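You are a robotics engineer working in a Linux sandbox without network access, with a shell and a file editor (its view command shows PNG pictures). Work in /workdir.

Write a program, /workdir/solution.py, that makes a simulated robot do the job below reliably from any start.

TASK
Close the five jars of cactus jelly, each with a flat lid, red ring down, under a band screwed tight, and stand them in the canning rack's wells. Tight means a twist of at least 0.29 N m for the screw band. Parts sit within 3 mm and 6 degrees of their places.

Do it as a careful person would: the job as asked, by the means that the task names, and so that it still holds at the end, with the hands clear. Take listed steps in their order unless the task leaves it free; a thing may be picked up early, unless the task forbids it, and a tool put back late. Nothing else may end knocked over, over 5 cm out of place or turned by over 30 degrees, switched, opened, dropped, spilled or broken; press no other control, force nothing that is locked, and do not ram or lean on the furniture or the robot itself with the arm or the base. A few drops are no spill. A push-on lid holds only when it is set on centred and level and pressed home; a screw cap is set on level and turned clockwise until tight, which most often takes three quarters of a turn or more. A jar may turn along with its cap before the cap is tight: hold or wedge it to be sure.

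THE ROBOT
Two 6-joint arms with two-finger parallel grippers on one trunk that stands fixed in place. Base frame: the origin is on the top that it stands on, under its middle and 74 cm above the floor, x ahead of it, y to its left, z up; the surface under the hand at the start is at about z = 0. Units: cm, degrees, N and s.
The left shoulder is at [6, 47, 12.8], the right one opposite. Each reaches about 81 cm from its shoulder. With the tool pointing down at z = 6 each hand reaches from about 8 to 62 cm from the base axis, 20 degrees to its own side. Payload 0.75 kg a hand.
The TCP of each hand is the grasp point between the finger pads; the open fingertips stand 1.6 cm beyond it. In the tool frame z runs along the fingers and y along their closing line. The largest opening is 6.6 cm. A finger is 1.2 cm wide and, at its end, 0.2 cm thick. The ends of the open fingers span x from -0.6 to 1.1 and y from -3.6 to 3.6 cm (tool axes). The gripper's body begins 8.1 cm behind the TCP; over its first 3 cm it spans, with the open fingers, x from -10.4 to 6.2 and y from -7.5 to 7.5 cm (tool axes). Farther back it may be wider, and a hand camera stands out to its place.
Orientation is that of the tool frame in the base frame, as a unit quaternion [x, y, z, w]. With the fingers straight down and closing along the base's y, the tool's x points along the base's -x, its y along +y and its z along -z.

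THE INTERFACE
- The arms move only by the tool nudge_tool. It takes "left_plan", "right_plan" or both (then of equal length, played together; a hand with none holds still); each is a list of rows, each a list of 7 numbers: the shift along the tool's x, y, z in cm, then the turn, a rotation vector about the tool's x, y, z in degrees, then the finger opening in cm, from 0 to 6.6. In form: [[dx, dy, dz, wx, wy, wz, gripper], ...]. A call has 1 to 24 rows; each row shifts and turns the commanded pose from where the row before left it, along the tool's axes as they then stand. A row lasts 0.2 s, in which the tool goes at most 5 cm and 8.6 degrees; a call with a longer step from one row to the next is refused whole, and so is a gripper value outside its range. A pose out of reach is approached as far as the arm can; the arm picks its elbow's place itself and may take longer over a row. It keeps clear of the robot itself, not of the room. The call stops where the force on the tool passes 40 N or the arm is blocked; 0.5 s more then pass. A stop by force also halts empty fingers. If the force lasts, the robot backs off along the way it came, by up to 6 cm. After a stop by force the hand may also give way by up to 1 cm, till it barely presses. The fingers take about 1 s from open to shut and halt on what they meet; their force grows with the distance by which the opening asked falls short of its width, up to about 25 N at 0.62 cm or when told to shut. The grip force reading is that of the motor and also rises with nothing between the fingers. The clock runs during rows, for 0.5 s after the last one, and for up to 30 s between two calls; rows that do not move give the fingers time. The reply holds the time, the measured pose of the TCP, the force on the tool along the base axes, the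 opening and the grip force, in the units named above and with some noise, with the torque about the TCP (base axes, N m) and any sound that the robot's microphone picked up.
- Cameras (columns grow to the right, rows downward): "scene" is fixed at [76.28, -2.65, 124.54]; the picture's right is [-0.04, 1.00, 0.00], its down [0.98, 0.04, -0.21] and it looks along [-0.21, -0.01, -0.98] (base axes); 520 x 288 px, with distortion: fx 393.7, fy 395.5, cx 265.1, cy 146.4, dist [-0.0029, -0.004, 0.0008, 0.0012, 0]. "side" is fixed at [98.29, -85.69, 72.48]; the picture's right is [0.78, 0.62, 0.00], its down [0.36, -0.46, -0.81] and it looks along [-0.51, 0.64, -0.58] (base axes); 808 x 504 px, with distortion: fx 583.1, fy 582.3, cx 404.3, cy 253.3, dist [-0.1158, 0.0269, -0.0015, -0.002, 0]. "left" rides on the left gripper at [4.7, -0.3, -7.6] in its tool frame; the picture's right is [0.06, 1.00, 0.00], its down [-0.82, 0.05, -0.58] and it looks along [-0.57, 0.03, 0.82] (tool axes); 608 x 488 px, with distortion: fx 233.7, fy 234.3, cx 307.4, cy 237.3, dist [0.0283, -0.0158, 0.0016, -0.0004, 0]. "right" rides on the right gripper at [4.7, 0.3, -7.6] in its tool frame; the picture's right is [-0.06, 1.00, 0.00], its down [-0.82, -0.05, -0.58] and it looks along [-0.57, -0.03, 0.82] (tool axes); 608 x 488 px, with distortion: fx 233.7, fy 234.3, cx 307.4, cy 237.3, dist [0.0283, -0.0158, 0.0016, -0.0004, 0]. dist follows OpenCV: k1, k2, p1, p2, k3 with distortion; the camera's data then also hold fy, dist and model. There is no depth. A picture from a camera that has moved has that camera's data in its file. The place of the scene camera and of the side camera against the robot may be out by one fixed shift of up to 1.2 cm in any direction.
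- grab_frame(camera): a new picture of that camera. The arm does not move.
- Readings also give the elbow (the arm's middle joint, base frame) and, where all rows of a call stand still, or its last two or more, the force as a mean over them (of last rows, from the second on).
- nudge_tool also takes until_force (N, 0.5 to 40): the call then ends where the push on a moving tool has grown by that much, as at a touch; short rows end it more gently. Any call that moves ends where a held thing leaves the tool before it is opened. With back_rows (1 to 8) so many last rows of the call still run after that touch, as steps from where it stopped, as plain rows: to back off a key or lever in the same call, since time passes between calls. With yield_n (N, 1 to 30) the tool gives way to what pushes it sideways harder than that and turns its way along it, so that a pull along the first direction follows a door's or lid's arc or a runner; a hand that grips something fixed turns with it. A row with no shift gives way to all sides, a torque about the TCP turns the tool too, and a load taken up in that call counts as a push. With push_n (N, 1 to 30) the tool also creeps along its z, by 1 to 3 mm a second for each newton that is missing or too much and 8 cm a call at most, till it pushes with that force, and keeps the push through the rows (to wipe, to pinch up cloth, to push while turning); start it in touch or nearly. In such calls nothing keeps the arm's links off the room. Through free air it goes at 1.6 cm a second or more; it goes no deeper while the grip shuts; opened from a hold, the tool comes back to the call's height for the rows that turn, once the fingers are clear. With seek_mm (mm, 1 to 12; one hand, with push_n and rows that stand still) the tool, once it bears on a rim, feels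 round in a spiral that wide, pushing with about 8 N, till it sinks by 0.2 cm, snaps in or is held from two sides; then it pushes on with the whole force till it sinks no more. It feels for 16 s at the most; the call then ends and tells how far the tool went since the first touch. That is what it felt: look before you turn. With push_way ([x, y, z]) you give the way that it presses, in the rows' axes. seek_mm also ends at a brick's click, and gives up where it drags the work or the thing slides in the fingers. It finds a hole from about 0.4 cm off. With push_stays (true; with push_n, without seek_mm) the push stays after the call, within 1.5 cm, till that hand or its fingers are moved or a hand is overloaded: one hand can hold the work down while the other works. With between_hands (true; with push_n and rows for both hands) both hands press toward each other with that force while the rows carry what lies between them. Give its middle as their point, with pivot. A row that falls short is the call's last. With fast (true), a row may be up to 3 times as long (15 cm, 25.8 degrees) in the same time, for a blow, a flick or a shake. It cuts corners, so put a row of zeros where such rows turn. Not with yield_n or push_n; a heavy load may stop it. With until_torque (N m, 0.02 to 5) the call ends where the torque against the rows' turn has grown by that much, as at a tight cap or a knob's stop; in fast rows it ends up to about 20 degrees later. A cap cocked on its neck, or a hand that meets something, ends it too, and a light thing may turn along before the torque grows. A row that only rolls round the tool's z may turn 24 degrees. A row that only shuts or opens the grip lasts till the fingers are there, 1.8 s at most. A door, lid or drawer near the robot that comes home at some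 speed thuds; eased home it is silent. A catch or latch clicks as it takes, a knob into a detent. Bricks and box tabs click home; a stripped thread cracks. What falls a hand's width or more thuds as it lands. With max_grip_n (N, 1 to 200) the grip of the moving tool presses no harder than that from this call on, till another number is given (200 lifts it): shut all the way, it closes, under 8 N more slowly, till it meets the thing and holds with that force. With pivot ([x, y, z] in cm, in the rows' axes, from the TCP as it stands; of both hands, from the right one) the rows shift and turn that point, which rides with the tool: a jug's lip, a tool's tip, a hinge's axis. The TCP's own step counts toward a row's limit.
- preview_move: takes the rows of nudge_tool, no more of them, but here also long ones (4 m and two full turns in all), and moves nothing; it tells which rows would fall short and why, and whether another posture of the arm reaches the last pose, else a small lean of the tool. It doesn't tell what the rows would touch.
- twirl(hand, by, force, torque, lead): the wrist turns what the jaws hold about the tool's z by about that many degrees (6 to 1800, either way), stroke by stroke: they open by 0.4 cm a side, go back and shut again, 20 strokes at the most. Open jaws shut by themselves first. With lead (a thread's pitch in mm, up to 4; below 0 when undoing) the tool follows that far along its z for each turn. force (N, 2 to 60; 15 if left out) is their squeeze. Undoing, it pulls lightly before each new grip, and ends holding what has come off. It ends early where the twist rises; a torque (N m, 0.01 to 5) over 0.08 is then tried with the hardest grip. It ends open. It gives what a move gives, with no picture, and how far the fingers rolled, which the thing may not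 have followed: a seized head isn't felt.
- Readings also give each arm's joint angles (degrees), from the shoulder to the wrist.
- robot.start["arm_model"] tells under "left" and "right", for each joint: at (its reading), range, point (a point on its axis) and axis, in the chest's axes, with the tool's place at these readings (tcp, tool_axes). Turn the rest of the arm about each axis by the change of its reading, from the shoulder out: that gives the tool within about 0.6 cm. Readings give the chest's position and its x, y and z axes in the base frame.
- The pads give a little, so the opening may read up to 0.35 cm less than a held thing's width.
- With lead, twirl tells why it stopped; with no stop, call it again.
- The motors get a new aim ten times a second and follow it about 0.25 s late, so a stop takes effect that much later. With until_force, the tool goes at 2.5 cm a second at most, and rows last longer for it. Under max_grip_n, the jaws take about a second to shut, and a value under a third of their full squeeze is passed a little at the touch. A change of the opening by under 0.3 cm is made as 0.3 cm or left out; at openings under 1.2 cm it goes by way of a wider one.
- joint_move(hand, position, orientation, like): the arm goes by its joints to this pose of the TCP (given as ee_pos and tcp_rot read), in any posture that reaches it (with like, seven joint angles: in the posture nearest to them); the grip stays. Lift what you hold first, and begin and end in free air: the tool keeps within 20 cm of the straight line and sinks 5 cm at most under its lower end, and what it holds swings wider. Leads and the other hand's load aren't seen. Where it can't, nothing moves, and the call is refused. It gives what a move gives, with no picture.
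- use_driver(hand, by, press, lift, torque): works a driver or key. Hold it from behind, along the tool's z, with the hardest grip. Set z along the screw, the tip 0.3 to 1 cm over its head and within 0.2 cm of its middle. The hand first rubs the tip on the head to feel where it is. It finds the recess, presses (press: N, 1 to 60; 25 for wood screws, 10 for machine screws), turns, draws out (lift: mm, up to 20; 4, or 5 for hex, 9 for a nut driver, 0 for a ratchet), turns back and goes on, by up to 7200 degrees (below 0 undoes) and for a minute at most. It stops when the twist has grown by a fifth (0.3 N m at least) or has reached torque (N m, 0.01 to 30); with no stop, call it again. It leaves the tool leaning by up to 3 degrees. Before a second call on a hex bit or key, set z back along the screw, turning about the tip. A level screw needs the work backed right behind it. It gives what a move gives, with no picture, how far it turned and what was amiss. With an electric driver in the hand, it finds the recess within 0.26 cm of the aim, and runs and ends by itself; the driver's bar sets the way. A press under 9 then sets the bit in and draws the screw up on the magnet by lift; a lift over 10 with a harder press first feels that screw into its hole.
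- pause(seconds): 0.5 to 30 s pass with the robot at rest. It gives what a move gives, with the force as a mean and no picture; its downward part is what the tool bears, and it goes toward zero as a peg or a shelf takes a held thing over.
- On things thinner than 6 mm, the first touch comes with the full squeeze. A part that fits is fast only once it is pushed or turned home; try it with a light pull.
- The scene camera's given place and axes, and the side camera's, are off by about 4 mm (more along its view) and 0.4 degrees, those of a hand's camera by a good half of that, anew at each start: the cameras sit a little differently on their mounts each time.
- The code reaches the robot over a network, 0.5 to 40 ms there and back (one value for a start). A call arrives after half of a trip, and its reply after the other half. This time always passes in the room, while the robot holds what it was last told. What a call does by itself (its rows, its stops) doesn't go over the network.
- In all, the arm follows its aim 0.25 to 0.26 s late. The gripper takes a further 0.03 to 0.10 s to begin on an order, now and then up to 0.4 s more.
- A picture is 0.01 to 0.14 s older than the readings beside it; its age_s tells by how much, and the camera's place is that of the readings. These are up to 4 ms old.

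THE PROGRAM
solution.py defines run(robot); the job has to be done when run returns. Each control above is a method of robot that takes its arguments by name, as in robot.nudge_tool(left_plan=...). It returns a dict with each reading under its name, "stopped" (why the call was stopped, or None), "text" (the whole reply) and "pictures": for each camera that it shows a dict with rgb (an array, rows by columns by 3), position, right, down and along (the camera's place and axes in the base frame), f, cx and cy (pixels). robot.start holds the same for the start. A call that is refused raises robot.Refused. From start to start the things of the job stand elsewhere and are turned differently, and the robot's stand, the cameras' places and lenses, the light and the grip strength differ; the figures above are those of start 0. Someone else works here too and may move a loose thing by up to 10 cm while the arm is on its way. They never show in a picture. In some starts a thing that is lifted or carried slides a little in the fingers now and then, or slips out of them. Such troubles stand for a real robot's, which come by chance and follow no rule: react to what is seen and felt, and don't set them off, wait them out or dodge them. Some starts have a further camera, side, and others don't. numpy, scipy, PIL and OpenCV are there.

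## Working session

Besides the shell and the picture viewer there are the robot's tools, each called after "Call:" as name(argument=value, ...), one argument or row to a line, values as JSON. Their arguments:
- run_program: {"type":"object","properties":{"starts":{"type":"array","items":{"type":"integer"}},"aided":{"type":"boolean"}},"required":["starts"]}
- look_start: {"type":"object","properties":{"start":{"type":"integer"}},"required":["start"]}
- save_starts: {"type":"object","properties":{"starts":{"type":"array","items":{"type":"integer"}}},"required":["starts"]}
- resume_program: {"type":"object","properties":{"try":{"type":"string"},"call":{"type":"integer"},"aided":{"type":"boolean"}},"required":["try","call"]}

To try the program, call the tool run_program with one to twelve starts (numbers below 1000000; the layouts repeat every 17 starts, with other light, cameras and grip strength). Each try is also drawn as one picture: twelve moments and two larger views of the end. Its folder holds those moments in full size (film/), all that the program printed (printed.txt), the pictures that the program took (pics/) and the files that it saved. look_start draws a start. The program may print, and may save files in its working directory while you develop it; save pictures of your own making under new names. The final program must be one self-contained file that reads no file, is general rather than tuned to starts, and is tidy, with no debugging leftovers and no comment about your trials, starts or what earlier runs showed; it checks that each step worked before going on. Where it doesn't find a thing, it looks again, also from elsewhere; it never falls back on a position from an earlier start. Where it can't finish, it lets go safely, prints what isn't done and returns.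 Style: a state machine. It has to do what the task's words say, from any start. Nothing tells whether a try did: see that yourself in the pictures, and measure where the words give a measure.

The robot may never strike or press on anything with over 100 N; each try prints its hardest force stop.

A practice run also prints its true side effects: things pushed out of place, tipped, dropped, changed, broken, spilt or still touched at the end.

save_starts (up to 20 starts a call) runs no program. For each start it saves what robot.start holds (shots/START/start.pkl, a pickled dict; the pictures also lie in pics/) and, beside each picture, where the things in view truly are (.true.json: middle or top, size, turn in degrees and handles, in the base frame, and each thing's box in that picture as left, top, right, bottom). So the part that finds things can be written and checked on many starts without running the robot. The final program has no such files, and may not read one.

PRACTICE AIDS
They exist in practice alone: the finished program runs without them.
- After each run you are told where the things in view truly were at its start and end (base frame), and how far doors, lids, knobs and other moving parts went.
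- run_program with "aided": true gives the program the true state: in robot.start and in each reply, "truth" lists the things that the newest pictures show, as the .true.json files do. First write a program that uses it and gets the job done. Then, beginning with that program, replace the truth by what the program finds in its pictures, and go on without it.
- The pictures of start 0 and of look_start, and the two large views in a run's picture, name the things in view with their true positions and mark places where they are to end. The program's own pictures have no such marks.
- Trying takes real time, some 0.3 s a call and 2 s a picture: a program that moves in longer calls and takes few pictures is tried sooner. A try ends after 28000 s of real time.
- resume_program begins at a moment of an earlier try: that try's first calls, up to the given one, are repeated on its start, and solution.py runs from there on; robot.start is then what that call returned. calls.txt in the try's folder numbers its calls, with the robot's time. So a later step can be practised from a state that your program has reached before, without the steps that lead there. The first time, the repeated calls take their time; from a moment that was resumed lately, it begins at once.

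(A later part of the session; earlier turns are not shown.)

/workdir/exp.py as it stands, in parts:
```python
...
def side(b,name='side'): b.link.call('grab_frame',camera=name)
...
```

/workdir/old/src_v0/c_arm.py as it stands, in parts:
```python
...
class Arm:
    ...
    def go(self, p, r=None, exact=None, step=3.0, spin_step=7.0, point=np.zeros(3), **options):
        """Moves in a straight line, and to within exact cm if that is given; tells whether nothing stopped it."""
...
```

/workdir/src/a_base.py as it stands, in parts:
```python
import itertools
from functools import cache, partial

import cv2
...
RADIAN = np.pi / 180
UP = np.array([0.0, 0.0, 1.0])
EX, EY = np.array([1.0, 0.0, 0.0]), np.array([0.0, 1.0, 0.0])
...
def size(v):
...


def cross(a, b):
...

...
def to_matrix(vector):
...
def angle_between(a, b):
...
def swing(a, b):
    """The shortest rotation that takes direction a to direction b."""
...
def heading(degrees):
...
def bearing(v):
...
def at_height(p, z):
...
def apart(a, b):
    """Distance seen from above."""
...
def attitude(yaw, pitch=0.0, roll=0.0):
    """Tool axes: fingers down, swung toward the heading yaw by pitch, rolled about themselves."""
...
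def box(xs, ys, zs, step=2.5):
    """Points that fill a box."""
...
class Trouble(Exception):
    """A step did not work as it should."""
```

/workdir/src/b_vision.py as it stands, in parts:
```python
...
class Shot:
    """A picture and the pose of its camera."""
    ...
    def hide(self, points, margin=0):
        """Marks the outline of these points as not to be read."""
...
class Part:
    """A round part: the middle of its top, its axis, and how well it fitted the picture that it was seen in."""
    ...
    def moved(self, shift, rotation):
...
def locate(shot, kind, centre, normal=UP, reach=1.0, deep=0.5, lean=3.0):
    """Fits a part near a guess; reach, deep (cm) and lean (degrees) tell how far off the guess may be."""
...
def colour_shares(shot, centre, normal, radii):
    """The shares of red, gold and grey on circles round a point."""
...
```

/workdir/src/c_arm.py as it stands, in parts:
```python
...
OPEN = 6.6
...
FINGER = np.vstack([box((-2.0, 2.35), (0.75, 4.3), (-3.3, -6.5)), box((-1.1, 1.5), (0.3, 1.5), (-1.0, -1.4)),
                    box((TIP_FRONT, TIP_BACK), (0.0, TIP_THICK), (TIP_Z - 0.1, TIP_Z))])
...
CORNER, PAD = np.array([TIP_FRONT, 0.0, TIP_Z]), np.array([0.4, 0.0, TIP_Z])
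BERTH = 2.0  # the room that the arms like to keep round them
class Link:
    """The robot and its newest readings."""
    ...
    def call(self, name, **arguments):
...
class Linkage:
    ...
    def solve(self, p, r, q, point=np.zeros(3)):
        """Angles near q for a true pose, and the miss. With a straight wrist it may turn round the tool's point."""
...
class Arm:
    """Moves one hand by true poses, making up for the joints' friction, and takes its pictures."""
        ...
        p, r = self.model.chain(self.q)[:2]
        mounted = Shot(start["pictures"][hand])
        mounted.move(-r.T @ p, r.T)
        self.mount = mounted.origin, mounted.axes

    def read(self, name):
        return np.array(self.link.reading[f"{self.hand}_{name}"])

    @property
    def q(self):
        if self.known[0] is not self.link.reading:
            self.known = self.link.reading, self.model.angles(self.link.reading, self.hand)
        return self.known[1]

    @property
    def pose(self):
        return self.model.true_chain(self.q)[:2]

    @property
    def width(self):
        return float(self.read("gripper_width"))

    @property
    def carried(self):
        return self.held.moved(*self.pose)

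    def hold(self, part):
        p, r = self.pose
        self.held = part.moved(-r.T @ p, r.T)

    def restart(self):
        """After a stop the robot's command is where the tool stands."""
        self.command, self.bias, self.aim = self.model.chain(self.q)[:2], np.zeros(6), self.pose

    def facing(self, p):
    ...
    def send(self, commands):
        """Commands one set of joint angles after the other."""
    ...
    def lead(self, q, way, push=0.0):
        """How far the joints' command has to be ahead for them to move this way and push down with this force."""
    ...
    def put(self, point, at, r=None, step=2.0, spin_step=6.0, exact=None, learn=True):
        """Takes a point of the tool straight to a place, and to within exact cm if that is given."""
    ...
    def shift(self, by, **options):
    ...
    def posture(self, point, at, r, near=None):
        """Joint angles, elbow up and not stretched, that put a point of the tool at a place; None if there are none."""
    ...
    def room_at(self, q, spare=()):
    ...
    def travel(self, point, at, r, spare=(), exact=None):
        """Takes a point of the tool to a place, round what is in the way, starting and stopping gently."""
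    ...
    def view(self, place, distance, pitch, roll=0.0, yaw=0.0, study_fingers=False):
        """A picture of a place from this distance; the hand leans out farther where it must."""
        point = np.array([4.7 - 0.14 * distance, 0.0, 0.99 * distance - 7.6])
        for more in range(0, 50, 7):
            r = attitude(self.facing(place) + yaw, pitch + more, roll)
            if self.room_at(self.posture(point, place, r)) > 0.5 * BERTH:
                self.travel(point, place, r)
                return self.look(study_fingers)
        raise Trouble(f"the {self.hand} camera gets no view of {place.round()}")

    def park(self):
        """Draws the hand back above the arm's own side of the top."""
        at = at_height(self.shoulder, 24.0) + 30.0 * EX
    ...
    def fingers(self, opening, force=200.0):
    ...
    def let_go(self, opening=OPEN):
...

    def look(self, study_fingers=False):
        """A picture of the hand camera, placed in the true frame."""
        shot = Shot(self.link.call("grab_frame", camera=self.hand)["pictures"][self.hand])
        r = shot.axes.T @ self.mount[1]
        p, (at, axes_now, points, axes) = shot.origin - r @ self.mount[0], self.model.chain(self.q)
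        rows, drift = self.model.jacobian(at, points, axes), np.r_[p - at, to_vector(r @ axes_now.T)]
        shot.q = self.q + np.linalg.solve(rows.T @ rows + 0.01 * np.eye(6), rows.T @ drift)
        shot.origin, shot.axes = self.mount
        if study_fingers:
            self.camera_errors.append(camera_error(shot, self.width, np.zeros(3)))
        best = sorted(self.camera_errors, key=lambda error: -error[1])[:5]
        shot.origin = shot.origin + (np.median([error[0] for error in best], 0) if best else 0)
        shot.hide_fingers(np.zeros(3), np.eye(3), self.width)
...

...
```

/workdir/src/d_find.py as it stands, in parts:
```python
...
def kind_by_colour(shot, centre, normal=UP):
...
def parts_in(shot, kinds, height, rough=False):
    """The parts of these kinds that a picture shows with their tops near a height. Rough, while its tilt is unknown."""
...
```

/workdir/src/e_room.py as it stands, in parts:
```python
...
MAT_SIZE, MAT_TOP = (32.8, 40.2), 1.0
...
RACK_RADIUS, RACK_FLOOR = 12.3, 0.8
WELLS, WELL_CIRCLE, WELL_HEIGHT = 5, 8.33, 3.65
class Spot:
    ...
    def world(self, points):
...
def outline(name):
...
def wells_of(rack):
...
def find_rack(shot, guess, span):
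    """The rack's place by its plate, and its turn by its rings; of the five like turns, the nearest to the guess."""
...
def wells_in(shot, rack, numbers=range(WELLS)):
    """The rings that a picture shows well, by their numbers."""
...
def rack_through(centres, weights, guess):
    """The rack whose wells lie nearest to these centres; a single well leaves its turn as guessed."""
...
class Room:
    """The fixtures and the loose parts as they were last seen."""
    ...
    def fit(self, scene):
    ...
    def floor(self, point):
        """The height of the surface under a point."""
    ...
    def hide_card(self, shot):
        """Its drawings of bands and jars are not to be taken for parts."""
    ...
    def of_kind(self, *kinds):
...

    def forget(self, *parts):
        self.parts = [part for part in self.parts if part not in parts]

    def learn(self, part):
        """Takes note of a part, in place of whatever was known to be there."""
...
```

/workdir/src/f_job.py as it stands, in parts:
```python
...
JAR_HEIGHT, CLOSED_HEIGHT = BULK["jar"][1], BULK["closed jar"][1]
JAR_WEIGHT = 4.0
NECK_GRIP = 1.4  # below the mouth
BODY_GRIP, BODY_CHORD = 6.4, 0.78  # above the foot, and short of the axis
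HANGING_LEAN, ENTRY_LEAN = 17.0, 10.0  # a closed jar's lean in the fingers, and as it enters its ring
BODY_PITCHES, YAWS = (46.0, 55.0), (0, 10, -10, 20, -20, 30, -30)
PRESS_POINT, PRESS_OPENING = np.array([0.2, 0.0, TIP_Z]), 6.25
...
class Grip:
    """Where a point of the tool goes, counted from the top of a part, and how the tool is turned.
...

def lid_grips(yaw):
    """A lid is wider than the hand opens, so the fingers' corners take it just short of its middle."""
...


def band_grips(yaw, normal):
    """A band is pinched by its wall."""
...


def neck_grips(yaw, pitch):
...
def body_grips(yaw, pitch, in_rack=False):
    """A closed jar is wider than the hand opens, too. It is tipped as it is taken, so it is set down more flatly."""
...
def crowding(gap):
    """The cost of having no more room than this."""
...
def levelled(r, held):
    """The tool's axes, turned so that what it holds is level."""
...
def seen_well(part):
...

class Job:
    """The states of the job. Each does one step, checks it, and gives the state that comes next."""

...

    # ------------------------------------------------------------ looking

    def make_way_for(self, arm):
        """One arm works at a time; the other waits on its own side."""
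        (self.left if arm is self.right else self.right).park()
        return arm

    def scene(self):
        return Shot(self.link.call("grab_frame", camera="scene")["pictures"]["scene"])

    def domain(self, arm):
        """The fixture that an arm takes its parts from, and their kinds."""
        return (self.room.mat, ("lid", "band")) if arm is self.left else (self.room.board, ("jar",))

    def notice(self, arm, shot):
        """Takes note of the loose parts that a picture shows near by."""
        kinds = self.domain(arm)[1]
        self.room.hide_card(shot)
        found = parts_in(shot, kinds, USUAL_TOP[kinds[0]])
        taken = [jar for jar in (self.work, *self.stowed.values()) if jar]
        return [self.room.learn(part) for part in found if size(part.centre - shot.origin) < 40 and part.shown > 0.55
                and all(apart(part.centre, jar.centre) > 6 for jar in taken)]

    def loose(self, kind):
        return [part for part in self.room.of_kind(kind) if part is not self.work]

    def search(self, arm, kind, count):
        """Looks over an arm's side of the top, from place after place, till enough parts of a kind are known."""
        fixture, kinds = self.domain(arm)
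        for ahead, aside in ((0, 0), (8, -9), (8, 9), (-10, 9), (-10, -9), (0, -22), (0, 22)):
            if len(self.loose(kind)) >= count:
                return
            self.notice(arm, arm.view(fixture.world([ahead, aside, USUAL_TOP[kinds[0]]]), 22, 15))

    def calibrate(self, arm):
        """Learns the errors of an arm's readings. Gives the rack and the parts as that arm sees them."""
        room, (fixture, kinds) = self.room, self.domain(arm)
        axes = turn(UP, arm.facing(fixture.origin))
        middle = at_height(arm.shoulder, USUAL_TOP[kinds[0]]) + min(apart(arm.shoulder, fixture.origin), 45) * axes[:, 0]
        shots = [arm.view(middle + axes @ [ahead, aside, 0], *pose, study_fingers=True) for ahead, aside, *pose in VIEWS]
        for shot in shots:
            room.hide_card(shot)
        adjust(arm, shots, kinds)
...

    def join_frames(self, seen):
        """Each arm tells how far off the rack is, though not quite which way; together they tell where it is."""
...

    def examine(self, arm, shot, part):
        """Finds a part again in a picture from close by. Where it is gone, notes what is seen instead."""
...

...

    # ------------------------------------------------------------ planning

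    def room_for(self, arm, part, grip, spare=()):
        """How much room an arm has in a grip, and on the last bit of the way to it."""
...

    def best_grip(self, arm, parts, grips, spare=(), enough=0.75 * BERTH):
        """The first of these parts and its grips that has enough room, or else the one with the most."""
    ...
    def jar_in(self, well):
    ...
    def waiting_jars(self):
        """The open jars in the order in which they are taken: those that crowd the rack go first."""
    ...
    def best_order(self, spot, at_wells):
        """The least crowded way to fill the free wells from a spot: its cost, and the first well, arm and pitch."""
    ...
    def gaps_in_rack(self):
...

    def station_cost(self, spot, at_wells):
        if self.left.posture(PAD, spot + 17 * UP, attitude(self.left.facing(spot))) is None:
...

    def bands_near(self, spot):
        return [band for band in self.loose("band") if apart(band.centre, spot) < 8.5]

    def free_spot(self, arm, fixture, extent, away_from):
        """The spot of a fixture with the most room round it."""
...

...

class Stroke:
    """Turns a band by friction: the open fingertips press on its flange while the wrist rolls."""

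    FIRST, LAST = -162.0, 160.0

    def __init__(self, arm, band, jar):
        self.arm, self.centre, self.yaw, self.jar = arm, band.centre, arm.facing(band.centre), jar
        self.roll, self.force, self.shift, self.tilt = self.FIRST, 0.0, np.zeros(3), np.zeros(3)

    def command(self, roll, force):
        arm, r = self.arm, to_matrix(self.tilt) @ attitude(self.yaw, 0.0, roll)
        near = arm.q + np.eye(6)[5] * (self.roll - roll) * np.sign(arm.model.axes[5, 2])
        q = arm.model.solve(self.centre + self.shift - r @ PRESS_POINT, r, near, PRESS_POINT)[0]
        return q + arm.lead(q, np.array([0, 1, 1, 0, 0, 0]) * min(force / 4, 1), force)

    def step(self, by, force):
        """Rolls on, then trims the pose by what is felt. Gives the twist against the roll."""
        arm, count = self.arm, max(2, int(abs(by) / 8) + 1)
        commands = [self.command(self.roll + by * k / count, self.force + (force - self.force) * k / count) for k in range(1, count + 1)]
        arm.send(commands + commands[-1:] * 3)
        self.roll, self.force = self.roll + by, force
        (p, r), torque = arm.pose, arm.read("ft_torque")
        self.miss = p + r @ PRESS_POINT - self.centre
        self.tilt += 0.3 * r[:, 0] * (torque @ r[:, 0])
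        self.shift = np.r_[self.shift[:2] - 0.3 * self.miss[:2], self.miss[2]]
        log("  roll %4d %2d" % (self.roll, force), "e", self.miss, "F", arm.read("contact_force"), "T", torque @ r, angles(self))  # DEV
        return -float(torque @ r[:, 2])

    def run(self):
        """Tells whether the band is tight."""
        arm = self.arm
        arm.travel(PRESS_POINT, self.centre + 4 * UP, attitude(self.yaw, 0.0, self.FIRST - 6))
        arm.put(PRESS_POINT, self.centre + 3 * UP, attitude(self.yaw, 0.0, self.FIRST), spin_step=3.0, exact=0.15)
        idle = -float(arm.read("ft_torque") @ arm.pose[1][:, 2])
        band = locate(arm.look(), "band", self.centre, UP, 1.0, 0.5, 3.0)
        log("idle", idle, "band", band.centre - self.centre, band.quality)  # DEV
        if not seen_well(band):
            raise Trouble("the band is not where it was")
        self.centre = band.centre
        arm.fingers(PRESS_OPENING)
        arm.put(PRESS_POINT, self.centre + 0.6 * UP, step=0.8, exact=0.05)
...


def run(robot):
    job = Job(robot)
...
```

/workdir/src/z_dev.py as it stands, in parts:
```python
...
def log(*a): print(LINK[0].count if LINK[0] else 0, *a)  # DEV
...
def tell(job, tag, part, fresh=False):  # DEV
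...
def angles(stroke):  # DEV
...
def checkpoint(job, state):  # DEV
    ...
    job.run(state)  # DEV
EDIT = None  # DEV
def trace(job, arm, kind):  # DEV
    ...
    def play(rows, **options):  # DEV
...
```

View /workdir/w/a.png

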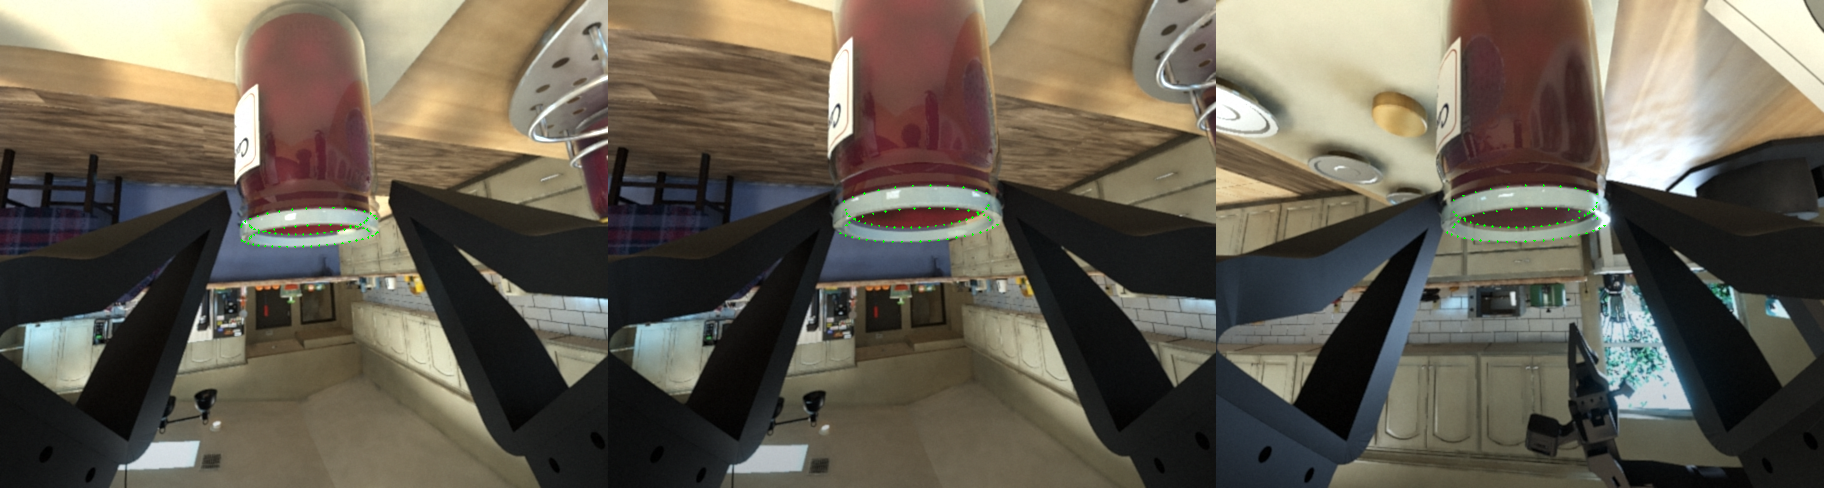

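```bash
cd /workdir && cp src/f_job.py old/f_job_057.py && cp src/c_arm.py old/c_arm_057.py && python - <<'E'
s=open('src/f_job.py').read()
def swap(a,b,new):
    global s
    i=s.index(a); j=s.index(b,i) if b else len(s)
    s=s[:i]+new+s[j:]

swap('JAR_WEIGHT = 4.0','NECK_GRIP =','''JAR_WEIGHT = 4.0
KINDS = ("jar", "lid", "band")  # in the order in which they are put together
TIGHT = 0.29  # N m
MOST_TROUBLES, MOST_SETBACKS = 40, 8  # in all, and without any progress between them
''')
swap('def lid_grips','def band_grips','''def lid_grips(yaw, normal, height):
    """A lid is wider than the hand opens, so the fingers' corners take it just short of its middle."""
    for off, pitch in itertools.product((0, 20, -20, 40, -40), (20, 28, 36, 43) if height > 1 else (5, 12, 20)):
        depth, tilt = min(0.42, height - np.sin(pitch * RADIAN)), swing(UP, normal)
        yield Grip(CORNER, tilt @ (-(0.74 - 0.006 * (pitch - 20)) * heading(yaw + off) - depth * UP), tilt @ attitude(yaw + off, pitch))


''')
swap('class Job:','    # ------------------------------------------------------------ looking','''class Work(Part):
    """The jar that is being closed: the kind of part that is uppermost on it, and how far its band has been turned."""

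    def __init__(self, centre, closed=False):
        super().__init__("jar", centre)
        self.top, self.strokes, self.tight = "band" if closed else "jar", int(closed), closed


class Job:
    """The states of the job. Each does one step, checks it, and gives the state that comes next."""

    def __init__(self, robot):
        self.link, self.room = Link(robot), Room(Shot(robot.start["pictures"]["scene"]))
        self.arms = self.left, self.right = [Arm(self.link, hand, self.room) for hand in ("left", "right")]
        self.busy = self.left  # the arm that worked last
        self.station = None  # the spot of the mat where the jars are closed
        self.work = None
        self.stowed = {}  # the closed jars, by their wells
        self.free_twists = []  # what it takes to turn a band that is still loose
        self.troubles = self.setbacks = 0

    def run(self, state):
        while state:
            checkpoint(self, state)  # DEV
            try:
                state = state()
            except Trouble as trouble:
                state = self.recover(trouble)

    @property
    def change(self):
        """A step that has failed is tried again from another side."""
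        return (0, 0, 12, -12, 22, -22)[self.setbacks % 6]

''')
swap('    def make_way_for','    def calibrate','''    def make_way_for(self, arm):
        """One arm works at a time; the other waits on its own side."""
        (self.left if arm is self.right else self.right).park()
        self.busy = arm
        return arm

    def scene(self):
        return Shot(self.link.call("grab_frame", camera="scene")["pictures"]["scene"])

    def domain(self, arm):
        """The fixture that an arm takes its parts from, and their kinds."""
        return (self.room.mat, ("lid", "band")) if arm is self.left else (self.room.board, ("jar",))

    def loose(self, kind):
        return [part for part in self.room.of_kind(kind) if part is not self.work]

    def missing(self, kind):
        """How many parts of a kind must be lying loose without being known."""
        used = self.work is not None and KINDS.index(kind) <= KINDS.index(self.work.top)
        held = sum(arm.held.kind in (kind, "closed jar") for arm in self.arms if arm.held)
        return WELLS - len(self.stowed) - used - held - len(self.loose(kind))

    def notice(self, shot, kinds):
        """Takes note of the loose parts that a picture shows near by. One too many is one that has been moved."""
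        self.room.hide_card(shot)
        taken = [jar for jar in (self.work, *self.stowed.values()) if jar]
        found = [part for part in parts_in(shot, kinds, USUAL_TOP[kinds[0]] - 0.5) if part.shown > 0.55
                 and size(part.centre - shot.origin) < 40 and all(apart(part.centre, jar.centre) > 6 for jar in taken)]
        new = [part for part in found if all(apart(part.centre, known.centre) > 3.5 for known in self.loose(part.kind))]
        for part in found:
            self.room.learn(part)
        for part in new:
            tell(self, "new", part)  # DEV
            unseen = [known for known in self.loose(part.kind) if known not in found and apart(known.centre, part.centre) < 12]
            if unseen and self.missing(part.kind) < 0:
                self.room.forget(min(unseen, key=lambda known: apart(known.centre, part.centre)))

    def search(self, arm):
        """Looks over an arm's side of the top, from place after place, till all its parts are known."""
        fixture, kinds = self.domain(arm)
        for ahead, aside in ((0, 0), (8, -9), (8, 9), (-10, 9), (-10, -9), (0, -22), (0, 22)):
            if max(map(self.missing, kinds)) > 0:
                place = fixture.world([ahead, aside, USUAL_TOP[kinds[0]]])
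                self.notice(self.make_way_for(arm).view(place, 22, 15, yaw=self.change), kinds)

''')
swap('    def examine','    # ------------------------------------------------------------ planning','''    def examine(self, shot, part, reach=2.5):
        """Finds a part again in a picture from close by. Where it is gone, notes what is seen instead."""
        found = locate(shot, part.kind, part.centre, part.normal, reach, 0.6 * reach, 8.0)
        self.room.forget(part)
        tell(self, "examine", found)  # DEV
        if seen_well(found) and abs(found.centre[2] - part.centre[2]) < 1.8:
            if reach < 2 or kind_by_colour(shot, found.centre, found.normal) in (part.kind, None):
                return self.room.learn(found)
        self.notice(shot, ("jar",) if part.kind == "jar" else ("lid", "band"))
        raise Trouble(f"the {part.kind} is not where it was")

    def measure_hold(self, arm, shot):
        """Finds how a part sits in the fingers, where it may have slid or swivelled, and masks it in the picture."""
        p, r = shot.tool
        for reach, swivel in ((1.2, 0), (2.2, 0), (1.5, 14), (1.5, -14), (1.5, 28), (1.5, -28)):
            guess = arm.held.moved(PAD - turn(EY, swivel) @ PAD, turn(EY, swivel)).moved(p, r)
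            found = locate(shot, guess.kind, guess.centre, guess.normal, reach, 0.66 * reach, 10.0)
            log("hold", found.kind, "q %.2f %.2f" % (found.quality, found.shown), "moved", found.centre - guess.centre, "%.1f" % angle_between(found.normal, guess.normal), "w", arm.width, arm.read("finger_force"), "ahead/up", ((found.centre - shot.tool[0] - shot.tool[1] @ CORNER) @ np.array([cross(shot.tool[1][:, 1], UP), UP]).T))  # DEV
            if seen_well(found):
                tell(self, "hold", found)  # DEV
                arm.held = found.moved(-r.T @ p, r.T)
                shot.hide(found.outline(), 4)
                return True
        return False

    def check_hold(self, arm):
        shot = arm.look()
        if not (arm.gripping and self.measure_hold(arm, shot)):
            raise Trouble(f"the {arm.held.kind} does not sit in the fingers as it should")
        return shot

    def top_of_work(self, arm):
        """The part that is uppermost on the jar in work, which may have been moved."""
        jar, others = self.work, [*self.stowed.values(), *self.loose("jar")]
        for distance, pitch in ((15, 20), (26, 15)):
            shot = arm.view(jar.centre, distance, pitch, yaw=self.change)
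            self.room.hide_card(shot)
            tops = [top for top in parts_in(shot, KINDS, jar.centre[2] + 0.4) if abs(top.centre[2] - jar.centre[2]) < 2.5
                    and apart(top.centre, jar.centre) < 12 and all(apart(top.centre, other.centre) > 5 for other in others)]
            if tops:
                top = min(tops, key=lambda top: apart(top.centre, jar.centre))
                log("work shows", top.kind, "off %.2f rise %.2f lean %.1f" % (apart(top.centre, jar.centre), top.centre[2] - jar.centre[2], top.lean))  # DEV
                tell(self, "top", top)  # DEV
                return top, shot
        if self.setbacks > 2:
            self.room.forget(self.work)
            self.work = None
        raise Trouble("the jar in work is not seen")

''')
swap('    def station_cost','    def bands_near','''    def room_to_deliver(self, arm, spot, pitch):
        jar = Part("jar", spot + JAR_HEIGHT * UP)
        return max(self.room_for(arm, jar, grip, self.room.parts) for grip in neck_grips(arm.facing(spot), pitch)[:5])

    def station_cost(self, spot, at_wells):
        if self.left.posture(PAD, spot + 17 * UP, attitude(self.left.facing(spot))) is None:
            return np.inf
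        lids = sorted(apart(lid.centre, spot) for lid in self.loose("lid")) + [np.inf] * 2
        gaps = [2 * (lids[0] - 6.5), lids[1] - 10.5, max(self.room_to_deliver(self.right, spot, pitch) for pitch in (40, 50))]
        return self.best_order(spot, at_wells)[0] + crowding(np.array(gaps)).sum() + 0.1 * len(self.bands_near(spot))

''')
swap('    def free_spot','class Stroke:','''    def free_spot(self):
        """The spot of the mat with the most room round it."""
        spots = self.room.mat.world(box(*np.outer(np.array(MAT_SIZE) / 2 - 4.6, [-1, 1]), (MAT_TOP, MAT_TOP)))
        others = [self.station, self.station + 2 * EY, *(part.centre for part in self.room.parts)]
        return max(spots, key=lambda spot: min(11.0, *(apart(spot, at) for at in others))
                   - 0.03 * abs(apart(spot, self.left.shoulder) - 42))

    def carrying_attitude(self, arm, place):
        """The tool's axes for setting down what it holds, from the side that has room; level, if it can be held so."""
        r = arm.pose[1] if arm.held.kind == "closed jar" else levelled(arm.pose[1], arm.held)
        yaw = arm.facing(place) - bearing(cross(r[:, 1], UP))
        top = place + BULK[arm.held.kind][1] * UP
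        held, arm.held = arm.held, None
        gaps = {off: arm.room_at(arm.posture(held.centre, top, turn(UP, yaw + off) @ r), [self.work]) for off in (*YAWS, 40, -40)}
        arm.held = held
        return turn(UP, yaw + max(gaps, key=lambda off: min(gaps[off], BERTH))) @ r

    # ------------------------------------------------------------ getting ready

    def survey(self):
        for arm in (self.right, self.left):
            arm.park()
        self.room.fit(self.scene())
        self.join_frames({arm: self.calibrate(arm) for arm in self.arms})
        for arm in self.arms:
            self.search(arm)
        return self.choose_station

    def choose_station(self):
        """The jars are closed near the corner of the mat that both hands reach; the mat keeps them from turning."""
        corner = np.array([3.8, 3.8, 0.0]) - np.array([*MAT_SIZE, 0.0]) / 2
        spots = [self.room.mat.world(corner + [x, y, MAT_TOP]) for x in (0, 1.5, 3.5, 6) for y in (0, 2)]
        self.station = min(spots, key=partial(self.station_cost, at_wells=self.gaps_in_rack()))
        log("station", self.station, len(self.room.parts))  # DEV
        return self.next_step

    def next_step(self):
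        """Goes on with the jar in work, or else makes room for the next one and fetches it."""
        if self.work:
            return self.inspect_station
        if len(self.stowed) == WELLS or not self.loose("jar"):
            return self.finish
        if self.left.held and self.left.held.kind == "band":
            return self.put_aside
        for band in self.bands_near(self.station):
            if not self.left.held:
                return partial(self.take_band, band, self.put_aside)
        crowded = any(apart(lid.centre, self.station) < 14 for lid in self.loose("lid"))
        return self.take_lid if crowded and not self.left.held else self.take_jar

    def set_down(self, arm, spot):
        """Stands what an arm holds on a spot and draws the hand away. Gives the part as it then stands."""
        def top(r):
            return spot - UP * ((np.vstack([arm.held.outline(), FINGER]) - arm.held.centre) @ r[2]).min()

        kind, r = arm.held.kind, self.carrying_attitude(arm, spot)
        arm.travel(arm.held.centre, top(r) + 3 * UP, r)
        if self.measure_hold(arm, arm.look()) and kind != "closed jar":
            r = levelled(r, arm.held)
        arm.put(arm.held.centre, top(r) + 0.6 * UP, r, step=0.8, exact=0.2)
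        arm.put(arm.held.centre, top(r) + (0.1 - 0.09 * arm.load) * UP, step=0.25, learn=False)
        if arm.load:
            arm.load = 0.0
            arm.shift(0.1 * UP, learn=False)
        arm.let_go(2.2 if kind == "band" else OPEN)
        if kind != "band":
            arm.shift(2.5 * cross(UP, r[:, 1]), step=0.6, learn=False)
        arm.shift(-4 * r[:, 2])
        return Part(kind, spot + BULK[kind][1] * UP)

    def put_aside(self):
        self.room.learn(self.set_down(self.make_way_for(self.left), self.free_spot()))
        return self.next_step

    # ------------------------------------------------------------ the open jar

    def take_jar(self):
        arm = self.make_way_for(self.right)
        rooms = {pitch: min(self.room_to_deliver(arm, self.station, pitch), BERTH) for pitch in (40, 45, 35, 50, 55, 60)}
        pitches = sorted(rooms, key=lambda pitch: -rooms[pitch])[:3]

        def grips(jar):
            return [grip for pitch in pitches for grip in neck_grips(arm.facing(jar.centre) + self.change, pitch)]

        arm.fingers(OPEN)
        jar = self.best_grip(arm, self.waiting_jars(), grips)[0]
        shot = arm.view(jar.centre, 18, 22, yaw=self.change)
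        self.notice(shot, ("jar",))
        jar, grip = self.best_grip(arm, [self.examine(shot, self.room.at(jar))], grips)
        arm.travel(PAD, jar.centre + grip.offset - 3 * grip.ahead + 3 * UP, grip.r)
        jar = self.examine(arm.look(), jar, 1.2)
        arm.put(PAD, jar.centre + grip.offset - 2 * grip.ahead, step=1.0, exact=0.08)
        arm.put(PAD, jar.centre + grip.offset, step=0.5)
        if not 6.1 < arm.fingers(5.6) < 6.57:
            raise Trouble("the fingers have missed the jar's neck")
        self.room.forget(jar)
        arm.hold(Part("jar", jar.centre), JAR_WEIGHT)
        arm.shift(3 * UP, step=1.0)
        self.check_hold(arm)
        return partial(self.bring_jar, arm)

    def bring_jar(self, arm):
        closed = arm.held.kind == "closed jar"
        self.set_down(arm, self.station)
        self.work = self.room.learn(Work(self.station + JAR_HEIGHT * UP, closed))
        self.setbacks *= closed
        return self.inspect_station

    # ------------------------------------------------------------ closing it

    def inspect_station(self):
        """Sees how far the jar in work has got, and whether the last part sits right."""
        arm, jar = self.make_way_for(self.left), self.work
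        if not arm.held:
            arm.fingers(OPEN)
        top, shot = self.top_of_work(arm)
        off, rise = apart(top.centre, jar.centre), top.centre[2] - jar.centre[2]
        if KINDS.index(top.kind) > KINDS.index(jar.top):
            self.setbacks = 0
        jar.top, held = top.kind, arm.held and arm.held.kind
        if top.kind == "jar":
            jar.centre = top.centre
            return {None: self.take_lid, "lid": self.set_lid}.get(held, self.put_aside)
        if top.kind == "lid":
            if off > 3 or rise < 0.3 and off < 0.8:
                jar.centre, off = at_height(top.centre, jar.centre[2]), 0.0
            if off < 0.3 and top.lean < 4:
                return {None: self.take_band, "band": self.set_band}.get(held, self.put_aside)
            return self.put_aside if held else partial(self.take_lid, top)
        if held:
            return self.put_aside
        bare = colour_shares(shot, top.centre, top.normal, [0.6, 1.4, 2.1])[0] > 0.3
        if not jar.strokes and (bare or top.lean > 6 or 0.8 < off < 3):
            return partial(self.take_band, top)
        jar.centre = at_height(top.centre, jar.centre[2])
        return self.take_closed_jar if jar.tight and rise < 0.75 else partial(self.tighten, top)

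    def choose(self, kind, part, grips):
        """The given part, or else the loose one nearest to the station, and a grip on it."""
        self.make_way_for(self.left).fingers(OPEN)
        if part is None and not self.loose(kind):
            self.search(self.left)
        parts = [part] if part else sorted(self.loose(kind), key=lambda part: apart(part.centre, self.station))
        return self.best_grip(self.left, parts, grips, self.under(part))

    def under(self, part):
        """The jar that a part lies on, if any."""
        return [self.work] if part and self.work and apart(part.centre, self.work.centre) < 4 else []

    def recheck(self, part, reach=2.5):
        """Looks at a lid or band from where the hand is. One that lies on the jar is not a loose part."""
        shot = self.left.look()
        if self.under(part):
            found = locate(shot, part.kind, part.centre, part.normal, 1.2, 0.8, 8.0)
            return found if seen_well(found) else part
        return self.examine(shot, part, reach)

    def take_lid(self, lid=None):
        def grips(lid):
            yaw = bearing(self.work.centre - lid.centre) if self.under(lid) else arm.facing(lid.centre) + self.change
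            return lid_grips(yaw, lid.normal if lid.lean > 4 else UP, max(lid.centre[2] - self.room.floor(lid.centre), 0.36))

        arm = self.left
        lid, grip = self.choose("lid", lid, grips)
        arm.travel(CORNER, lid.centre - 1.5 * grip.ahead + 3.4 * UP, grip.r)
        lid = self.recheck(lid)
        grip = self.best_grip(arm, [lid], grips, self.under(lid))[1]
        arm.put(CORNER, lid.centre + grip.offset - 1.2 * grip.ahead, grip.r, step=1.2, exact=0.07)
        lid = self.recheck(lid, 1.2)
        arm.put(CORNER, lid.centre + grip.offset, step=0.4, exact=0.1)
        if not 6.2 < arm.fingers(5.7, 6.0) < 6.6:
            log("w", arm.width)  # DEV
            raise Trouble("the fingers have missed the lid")
        self.room.forget(lid)
        arm.hold(lid)
        arm.shift(3 * UP, step=1.0)
        self.check_hold(arm)
        return self.set_lid if self.work else self.next_step

    def over_jar(self, kind, height):
        """Brings the held part over the jar, which shows a top of this kind, till its own top is this much higher."""
        arm, top = self.left, self.work.centre
        r = self.carrying_attitude(arm, top)
        arm.travel(arm.held.centre, top + (height() + 3.0) * UP + 1.5 * cross(r[:, 1], UP), r, exact=0.2)
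        found = locate(self.check_hold(arm), kind, top, UP, 1.0, 0.4, 2.0)
        log("under it", found.centre - top, "q %.2f %.2f" % (found.quality, found.shown))  # DEV
        if not seen_well(found):
            raise Trouble("the jar is not where it was")
        self.work.centre = top = at_height(found.centre, top[2])
        arm.put(arm.held.centre, top + (height() + 1.0) * UP, levelled(arm.aim[1], arm.held), step=1.0, exact=0.06)
        arm.put(arm.held.centre, top + height() * UP, step=0.35, exact=0.06)

    def set_lid(self):
        """The lid may cling to the opened fingers, so they wipe it off on the jar's rim."""
        arm = self.left
        self.over_jar("jar", lambda: (arm.held.centre - CORNER) @ arm.held.normal + 0.17)
        lid, back = arm.held, cross(UP, arm.aim[1][:, 1])
        arm.let_go()
        arm.shift(-0.5 * UP, step=0.2, learn=False)
        arm.shift(0.5 * back - 0.3 * UP, step=0.15, learn=False)
        arm.shift(1.0 * back, step=0.4, learn=False)
        arm.shift(3.5 * UP)
        shot = arm.look()
        guess = lid.moved(*shot.tool)
        clinging = locate(shot, "lid", guess.centre, guess.normal, 0.8, 0.5, 10.0)
        if seen_well(clinging) and size(clinging.centre - guess.centre) < 1.2:
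            arm.fingers(5.7, 6.0)
            arm.hold(clinging)
            raise Trouble("the lid has stayed in the fingers")
        return self.inspect_station

    def take_band(self, band=None, then=None):
        def grips(band):
            return band_grips(arm.facing(band.centre) + self.change, band.normal)

        arm = self.left
        band, grip = self.choose("band", band, grips)
        arm.travel(CORNER, band.centre + 4.5 * UP + grip.ahead, grip.r)
        band = self.recheck(band)
        arm.opening = 2.6
        grip = self.best_grip(arm, [band], grips, self.under(band))[1]
        arm.travel(PAD, band.centre + grip.offset + 2 * band.normal, grip.r, (band, *self.under(band)), exact=0.12)
        arm.put(PAD, band.centre + grip.offset, step=0.6, exact=0.08)
        if not 0.4 < arm.fingers(0.0) < 1.3:
            log("w", arm.width)  # DEV
            raise Trouble("the fingers have missed the band's wall")
        self.room.forget(band)
        arm.hold(band)
        arm.shift(3 * UP, step=1.0)
        self.check_hold(arm)
        return then or (self.inspect_station if self.under(band) else self.set_band)

    def set_band(self):
        arm = self.left
        self.over_jar("lid", lambda: 1.2)
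        arm.let_go(2.0)
        arm.shift(3 * UP, step=1.0)
        return self.inspect_station

    def tighten(self, band):
        """One stroke of the wrist, with the fingertips pressed on the band's flange."""
        jar = self.work
        if jar.strokes > 7:
            raise Trouble("the band does not get tight")
        stroke = Stroke(self.left, band, self.free_twists)
        stroke.press()
        jar.strokes += 1
        jar.tight = stroke.turn(jar.strokes == 1, 28.0 if jar.strokes < 4 else 32.0)
        return self.inspect_station

    # ------------------------------------------------------------ standing it in the rack

    def take_closed_jar(self):
        cost, well, arm, pitch = self.best_order(self.work.foot, self.gaps_in_rack())
        log("plan", "%.2f" % cost, well, arm.hand, pitch)  # DEV
        self.make_way_for(arm).fingers(OPEN)
        self.check_rack(arm, well)
        band = locate(arm.view(self.work.centre, 17, 40), "band", self.work.centre + (CLOSED_HEIGHT - JAR_HEIGHT) * UP, UP, 2.5, 0.8, 2.0)
        tell(self, "closed", band)  # DEV
        if not seen_well(band):
            raise Trouble("the closed jar is not where it was")
        jar, grip = self.best_grip(arm, [Part("closed jar", band.centre)], lambda jar: body_grips(
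            arm.facing(jar.centre), pitch), (self.work, self.room.rack), BERTH)
        at, aside = jar.centre + grip.offset, grip.r[:, 1]
        arm.travel(CORNER, at - 3.5 * grip.ahead + 2 * UP, grip.r, [self.work])
        arm.put(CORNER, at - 1.5 * grip.ahead, step=1.0, exact=0.08)
        seen = locate(arm.look(), "closed jar", jar.centre, UP, 0.8, 0.5, 2.0); log("side", seen.centre - jar.centre, seen.normal, seen.quality, seen.shown)  # DEV
        arm.put(CORNER, at, step=0.3)
        edge, tip = jar.foot + BULK["jar"][0] * grip.ahead, turn(aside, HANGING_LEAN)
        arm.put(CORNER, edge + turn(aside, HANGING_LEAN + 3) @ (at - edge), step=0.25, learn=False)
        if not 6.4 < arm.fingers(5.7) < 6.6:
            log("w", arm.width)  # DEV
            raise Trouble("the fingers have missed the closed jar")
        self.room.forget(self.work)
        self.work = None
        arm.hold(jar.moved(edge - tip @ edge, tip), JAR_WEIGHT)
        arm.shift(0.8 * UP, step=0.4)
        self.check_hold(arm)
        return partial(self.stow, arm, well, pitch)

    def check_rack(self, arm, well):
        """Measures the rack from where the hand will come to this well; if it has been moved, finds it again."""
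        room, free = self.room, [k for k in range(WELLS) if k not in self.stowed]
        shot = arm.view(wells_of(room.rack)[well], 19, 35, yaw=self.change)
        for jar in self.stowed.values():
            shot.hide(jar.outline(), 3)
        wells = wells_in(shot, room.rack, free)
        if well not in wells:
            self.move_rack(find_rack(arm.view(at_height(room.rack.origin, WELL_HEIGHT), 30, 20), room.rack, 11.0))
            raise Trouble("the well is not where it was")
        before = wells_of(room.rack)[well]  # DEV
        self.move_rack(rack_through({k: ring.centre for k, ring in wells.items()},
                                    [ring.quality * (2 if k == well else 1) for k, ring in wells.items()], room.rack))
        log("well", well, wells_of(room.rack)[well], "moved", wells_of(room.rack)[well] - before, "own", wells[well].centre - wells_of(room.rack)[well], {k: round(float(w.quality), 2) for k, w in wells.items()})  # DEV

    def move_rack(self, rack):
        self.room.rack = rack
        for well, jar in self.stowed.items():
            jar.centre = self.jar_in(well).centre

    def stow(self, arm, well, pitch):
        """The jar goes into its ring leaning as it hangs, and is righted as it sinks."""
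        ring = wells_of(self.room.rack)[well]
        held, arm.held = arm.held, None
        grip = self.best_grip(arm, [self.jar_in(well)], lambda jar: body_grips(arm.facing(ring), pitch, True), [self.room.rack])[1]
        arm.held, ahead, aside = held, grip.ahead, grip.r[:, 1]

        def pose(depth, lean):
            """Below the entry lean the hand turns no further: the ring swivels the jar between the fingers."""
            axis, r = turn(aside, max(lean, ENTRY_LEAN)) @ UP, grip.r
            r = swing(r @ arm.held.normal, axis) @ r
            return CORNER, ring + turn(aside, min(lean - ENTRY_LEAN, 0)) @ (r @ (CORNER - arm.held.foot) - depth * axis), r

        arm.travel(*pose(-4.0, HANGING_LEAN - 2))
        shot = self.check_hold(arm); seen = locate(shot, "well", ring, UP, 0.8, 0.5, 1.0); log("ring", seen.centre - ring, "%.2f %.2f" % (seen.quality, seen.shown))  # DEV
        if not 1:  # DEV
            self.check_hold(arm)
        arm.put(*pose(-1.3, ENTRY_LEAN), step=0.7, spin_step=1.5, exact=0.07)
        self.check_hold(arm)
        log("foot", arm.carried.foot - ring)  # DEV
        arm.put(*pose(1.2, ENTRY_LEAN), step=0.4, learn=False)
        log("F", arm.read("contact_force"))  # DEV
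        self.check_hold(arm)
        log("foot", arm.carried.foot - ring)  # DEV
        if arm.carried.foot[2] > ring[2] - 0.3 or apart(arm.carried.foot, ring) > 1.2:
            raise Trouble("the jar has not gone into its ring")
        arm.put(*pose(2.2, ENTRY_LEAN / 2), step=0.3, learn=False)
        arm.load = 0.0
        arm.put(*pose(2.8, 1.0), step=0.3, learn=False)
        tell(self, "down", arm.carried, True); log("F", arm.read("contact_force"))  # DEV
        arm.let_go()
        self.work = self.room.learn(Work(at_height(ring, RACK_FLOOR + JAR_HEIGHT), closed=True))
        arm.shift(-1.0 * ahead - 0.3 * UP, step=0.3, learn=False)
        arm.shift(-2.0 * ahead + 1.0 * UP, step=0.7)
        return self.inspect_closed_jar

    def inspect_closed_jar(self):
        """Sees whether the closed jar stands in a well, where it was let go; then looks over the station for the next."""
        band = self.top_of_work(self.busy)[0]
        self.work.centre = band.centre - (CLOSED_HEIGHT - JAR_HEIGHT) * UP
        for well in range(WELLS):
            gap = band.centre - self.jar_in(well).centre
            if size(gap[:2]) < 1.0 and abs(gap[2]) < 0.5 and band.lean < 6:
                self.stowed[well] = self.room.learn(self.jar_in(well))
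                self.work, self.setbacks = None, 0
                if len(self.stowed) < WELLS:
                    self.notice(self.busy.view(self.station, 26, 20), ("lid", "band"))
                return self.next_step
        if band.lean > 6:
            raise Trouble("the closed jar stands askew")
        return self.take_closed_jar

    # ------------------------------------------------------------ troubles, and the end

    def recover(self, trouble):
        print("Trouble:", trouble)
        self.troubles, self.setbacks = self.troubles + 1, self.setbacks + 1
        if HALT: return None  # DEV
        if self.troubles > MOST_TROUBLES + 3 or self.setbacks > MOST_SETBACKS + 3:
            for arm in self.arms:
                arm.release()
            return self.report
        return self.regroup

    def regroup(self):
        """Gets the hands clear, finds out what they still hold, and picks the job up from there."""
        for arm in self.arms:
            if arm.held and not arm.gripping:
                if arm.held.kind == "closed jar":
                    foot = arm.carried.foot
                    self.work = self.room.learn(Work(at_height(foot, self.room.floor(foot) + JAR_HEIGHT), closed=True))
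                arm.held, arm.load = None, 0.0
            arm.withdraw()
        given_up = self.troubles > MOST_TROUBLES or self.setbacks > MOST_SETBACKS
        for arm in self.arms:
            if arm.load:
                return partial(self.bring_jar, arm)
        if self.left.held and (given_up or self.setbacks > 3):
            return self.put_aside
        if given_up:
            return self.finish
        if self.station is None:
            return self.survey
        return self.inspect_closed_jar if self.work and self.work.tight else self.take_stock

    def take_stock(self):
        if self.work:
            self.work.top = self.top_of_work(self.make_way_for(self.left))[0].kind
        for arm in self.arms:
            self.search(arm)
        return self.next_step

    def finish(self):
        if self.left.held:
            self.put_aside()
        for arm in (self.busy, *self.arms):
            arm.park()
        return self.report

    def report(self):
        undone = WELLS - len(self.stowed)
        print(f"Not done: {undone} of the jars do not stand closed in the rack." if undone else "All jars stand closed in the rack.")


''')
swap('class Stroke:','def run(robot)','''class Stroke:
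    """Turns a band by friction: the open fingertips press on its flange while the wrist rolls."""

    FIRST, LAST, LIGHT = -162.0, 160.0, 18.0

    def __init__(self, arm, band, free_twists):
        self.arm, self.centre, self.yaw, self.free_twists = arm, band.centre, arm.facing(band.centre), free_twists
        self.roll, self.force = self.FIRST, 0.0
        self.shift, self.tilt, self.miss = np.zeros((3, 3))

    def command(self, roll, force):
        arm, r = self.arm, to_matrix(self.tilt) @ attitude(self.yaw, 0.0, roll)
        near = arm.q + np.eye(6)[5] * (self.roll - roll) * np.sign(arm.model.axes[5, 2])
        q = arm.model.solve(self.centre + self.shift - r @ PRESS_POINT, r, near, PRESS_POINT)[0]
        return q + arm.lead(q, np.array([0, 1, 1, 0, 0, 0]) * min(force / 4, 1), force)

    def step(self, by, force):
        """Rolls on, then trims the pose by what is felt. Gives the twist against the roll."""
        arm, count = self.arm, max(2, int(abs(by) / 8) + 1)
        commands = [self.command(self.roll + by * k / count, self.force + (force - self.force) * k / count) for k in range(1, count + 1)]
        arm.send(commands + commands[-1:] * 3)
        self.roll, self.force = self.roll + by, force
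        (p, r), torque = arm.pose, arm.read("ft_torque")
        self.miss = p + r @ PRESS_POINT - self.centre
        self.tilt += 0.3 * r[:, 0] * (torque @ r[:, 0])
        self.shift = np.r_[self.shift[:2] - 0.3 * self.miss[:2], self.miss[2]]
        log("  roll %4d %2d" % (self.roll, force), "e", self.miss, "F", arm.read("contact_force"), "T", torque @ r, angles(self))  # DEV
        return -float(torque @ r[:, 2])

    def press(self):
        arm, r = self.arm, attitude(self.yaw, 0.0, self.FIRST)
        arm.travel(PRESS_POINT, self.centre + 3 * UP, r, exact=0.15)
        band = locate(arm.look(), "band", self.centre, UP, 1.0, 0.5, 3.0)
        log("band", band.centre - self.centre, band.quality)  # DEV
        if not seen_well(band):
            raise Trouble("the band is not where it was")
        self.centre = band.centre
        arm.fingers(PRESS_OPENING)
        arm.put(PRESS_POINT, self.centre + 0.6 * UP, step=0.8, exact=0.06)
        arm.put(PRESS_POINT, self.centre, step=0.2, learn=False)
        self.step(0, 8.0)
        self.step(0, self.LIGHT)

    def turn(self, first, force):
        """Tells whether the band is tight. Where it gets stiff, the hand goes on in short steps and presses harder."""
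        stiff = []
        while self.roll < self.LAST and size(self.miss[:2]) < 0.65 and len(stiff) < 10:
            twist = self.step(min(10 if stiff else 30, self.LAST - self.roll), force if stiff else self.LIGHT)
            if first and self.roll < self.FIRST + 130:
                self.free_twists.append(twist)
            else:
                twist -= np.median(self.free_twists or 0.12)
                stiff = [*stiff, twist] if twist > 0.12 else []
            if len(stiff) > 3 and np.median(stiff[-4:]) > TIGHT + 0.05:
                break
        self.step(0, 0.0)
        self.arm.put(PRESS_POINT, self.centre + 3 * UP, attitude(self.yaw, 0.0, self.roll), step=1.0)
        log("twists", np.array(stiff), np.median(self.free_twists or 0.12))  # DEV
        return len(stiff) > 3 and np.median(stiff[-4:]) > TIGHT


''')
open('src/f_job.py','w').write(s)

s=open('src/c_arm.py').read()
swap('    def hold(self, part):','    def restart','''    @property
    def gripping(self):
        return self.width > self.opening + 0.3

    def hold(self, part, load=0.0):
        p, r = self.pose
        self.held, self.load = part.moved(-r.T @ p, r.T), load

''')
s=s.replace('''                self.travel(point, place, r)
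                return self.look(study_fingers)
''','''                self.travel(point, place, r)
                shot = self.look(study_fingers)
                if self.held:
                    shot.hide(self.carried.outline(), 4)
                return shot
''')
s=s.replace('''    def look(self, study_fingers=False):''','''    def withdraw(self):
        """Takes the hand away from whatever it was at: straight up with what it holds, else back along the fingers."""
        self.aim = p, r = self.pose
        if not self.held and self.opening < OPEN:
            self.fingers(OPEN if self.opening > 3 else 2.6)
        if p[2] < 15 or self.room_at(self.q) < 1:
            self.shift(4 * UP if self.held else -4 * r[:, 2], step=0.8, learn=False)

    def release(self):
        """The last resort: what is held is lowered till it touches, and let go."""
        with suppress(Trouble):
            if self.held:
                down = 2.0 * self.pose[1][2]
                self.play([[*-down, 0, 0, 0, self.opening]] * int(self.pose[0][2] / 2), until_force=15.0)
        with suppress(Trouble):
            self.let_go(OPEN if self.opening > 3 else 2.6)
            self.play([[0, 0, -2.0, 0, 0, 0, self.opening]] * 3)

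    def look(self, study_fingers=False):''')
open('src/c_arm.py','w').write(s)

s=open('src/e_room.py').read()
s=s.replace('''    def forget(self, *parts):''','''    def at(self, part):
        """What is now known to be in a part's place."""
        return next((known for known in self.of_kind(part.kind) if apart(known.centre, part.centre) < 3.5), part)

    def forget(self, *parts):''')
open('src/e_room.py','w').write(s)
s=open('src/a_base.py').read()
s=s.replace("import itertools\n","import itertools\nfrom contextlib import suppress\n")
open('src/a_base.py','w').write(s)
s=open('src/z_dev.py').read()
s=s.replace('EDIT = None  # DEV','EDIT, HALT = None, False  # DEV')
open('src/z_dev.py','w').write(s)
s=open('src/f_job.py').read()
s=s.replace('''        shot = self.check_hold(arm); seen = locate(shot, "well", ring, UP, 0.8, 0.5, 1.0); log("ring", seen.centre - ring, "%.2f %.2f" % (seen.quality, seen.shown))  # DEV
        if not 1:  # DEV
            self.check_hold(arm)
''','''        shot = self.check_hold(arm)
        seen = locate(shot, "well", ring, UP, 0.8, 0.5, 1.0); log("ring", seen.centre - ring, "%.2f %.2f" % (seen.quality, seen.shown))  # DEV
''')
open('src/f_job.py','w').write(s)
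E
python -c "import lib" && python -m pyflakes --version; cat lib.py; cat exp.py | head -30
```

```text
import glob
for _f in sorted(glob.glob('/workdir/src/*.py')): exec(compile(open(_f).read(),_f,'exec'))
from lib import *
import pickle,time
np.set_printoptions(precision=2,suppress=True,linewidth=170)
NAME={'flat lid':'lid','screw band':'band','jelly jar':'jar'}
def truth0(s):
    import glob,json
    T={}
    for f in glob.glob(f'/workdir/shots/{s%17}/pics/*.true.json'):
        for t in json.load(open(f))['things']: T[(t['name'],tuple(t['centre']))]=t
    return list(T.values())
class Lab:
    def __init__(s,robot,T=None,saved=False):
        s.link=Link(robot); st=robot.start
        if 'arm_model' not in st or saved:
            st0,cal=pickle.load(open('/workdir/w/lab.pkl','rb'))
            if saved!='errors': st=st0
            else: cal={h:(v[0],[],[],6.6) for h,v in cal.items()}
            s.link.call('pause',seconds=.5)
        else: cal=None
        s.st=st
        s.L=Arm(s.link,'left',st); s.R=Arm(s.link,'right',st); s.T=T or s.link.truth
        if cal:
            for a in (s.L,s.R):
                a.model.error,a.model.sightings,a.camera_errors,a.opening=cal[a.hand]; a.restart()
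                if a.width<6.55 and a.read('finger_force')>3: a.opening=max(0,a.width-.62)
                elif a.width<6.55: a.opening=a.width
    def save(s):
        pickle.dump((s.st,{a.hand:(a.model.error,a.model.sightings,a.camera_errors,6.6) for a in (s.L,s.R)}),open('/workdir/w/lab.pkl','wb'))
    def survey(s,a,poses,kinds):
        shots=[]
python3.13: No module named pyflakes
```

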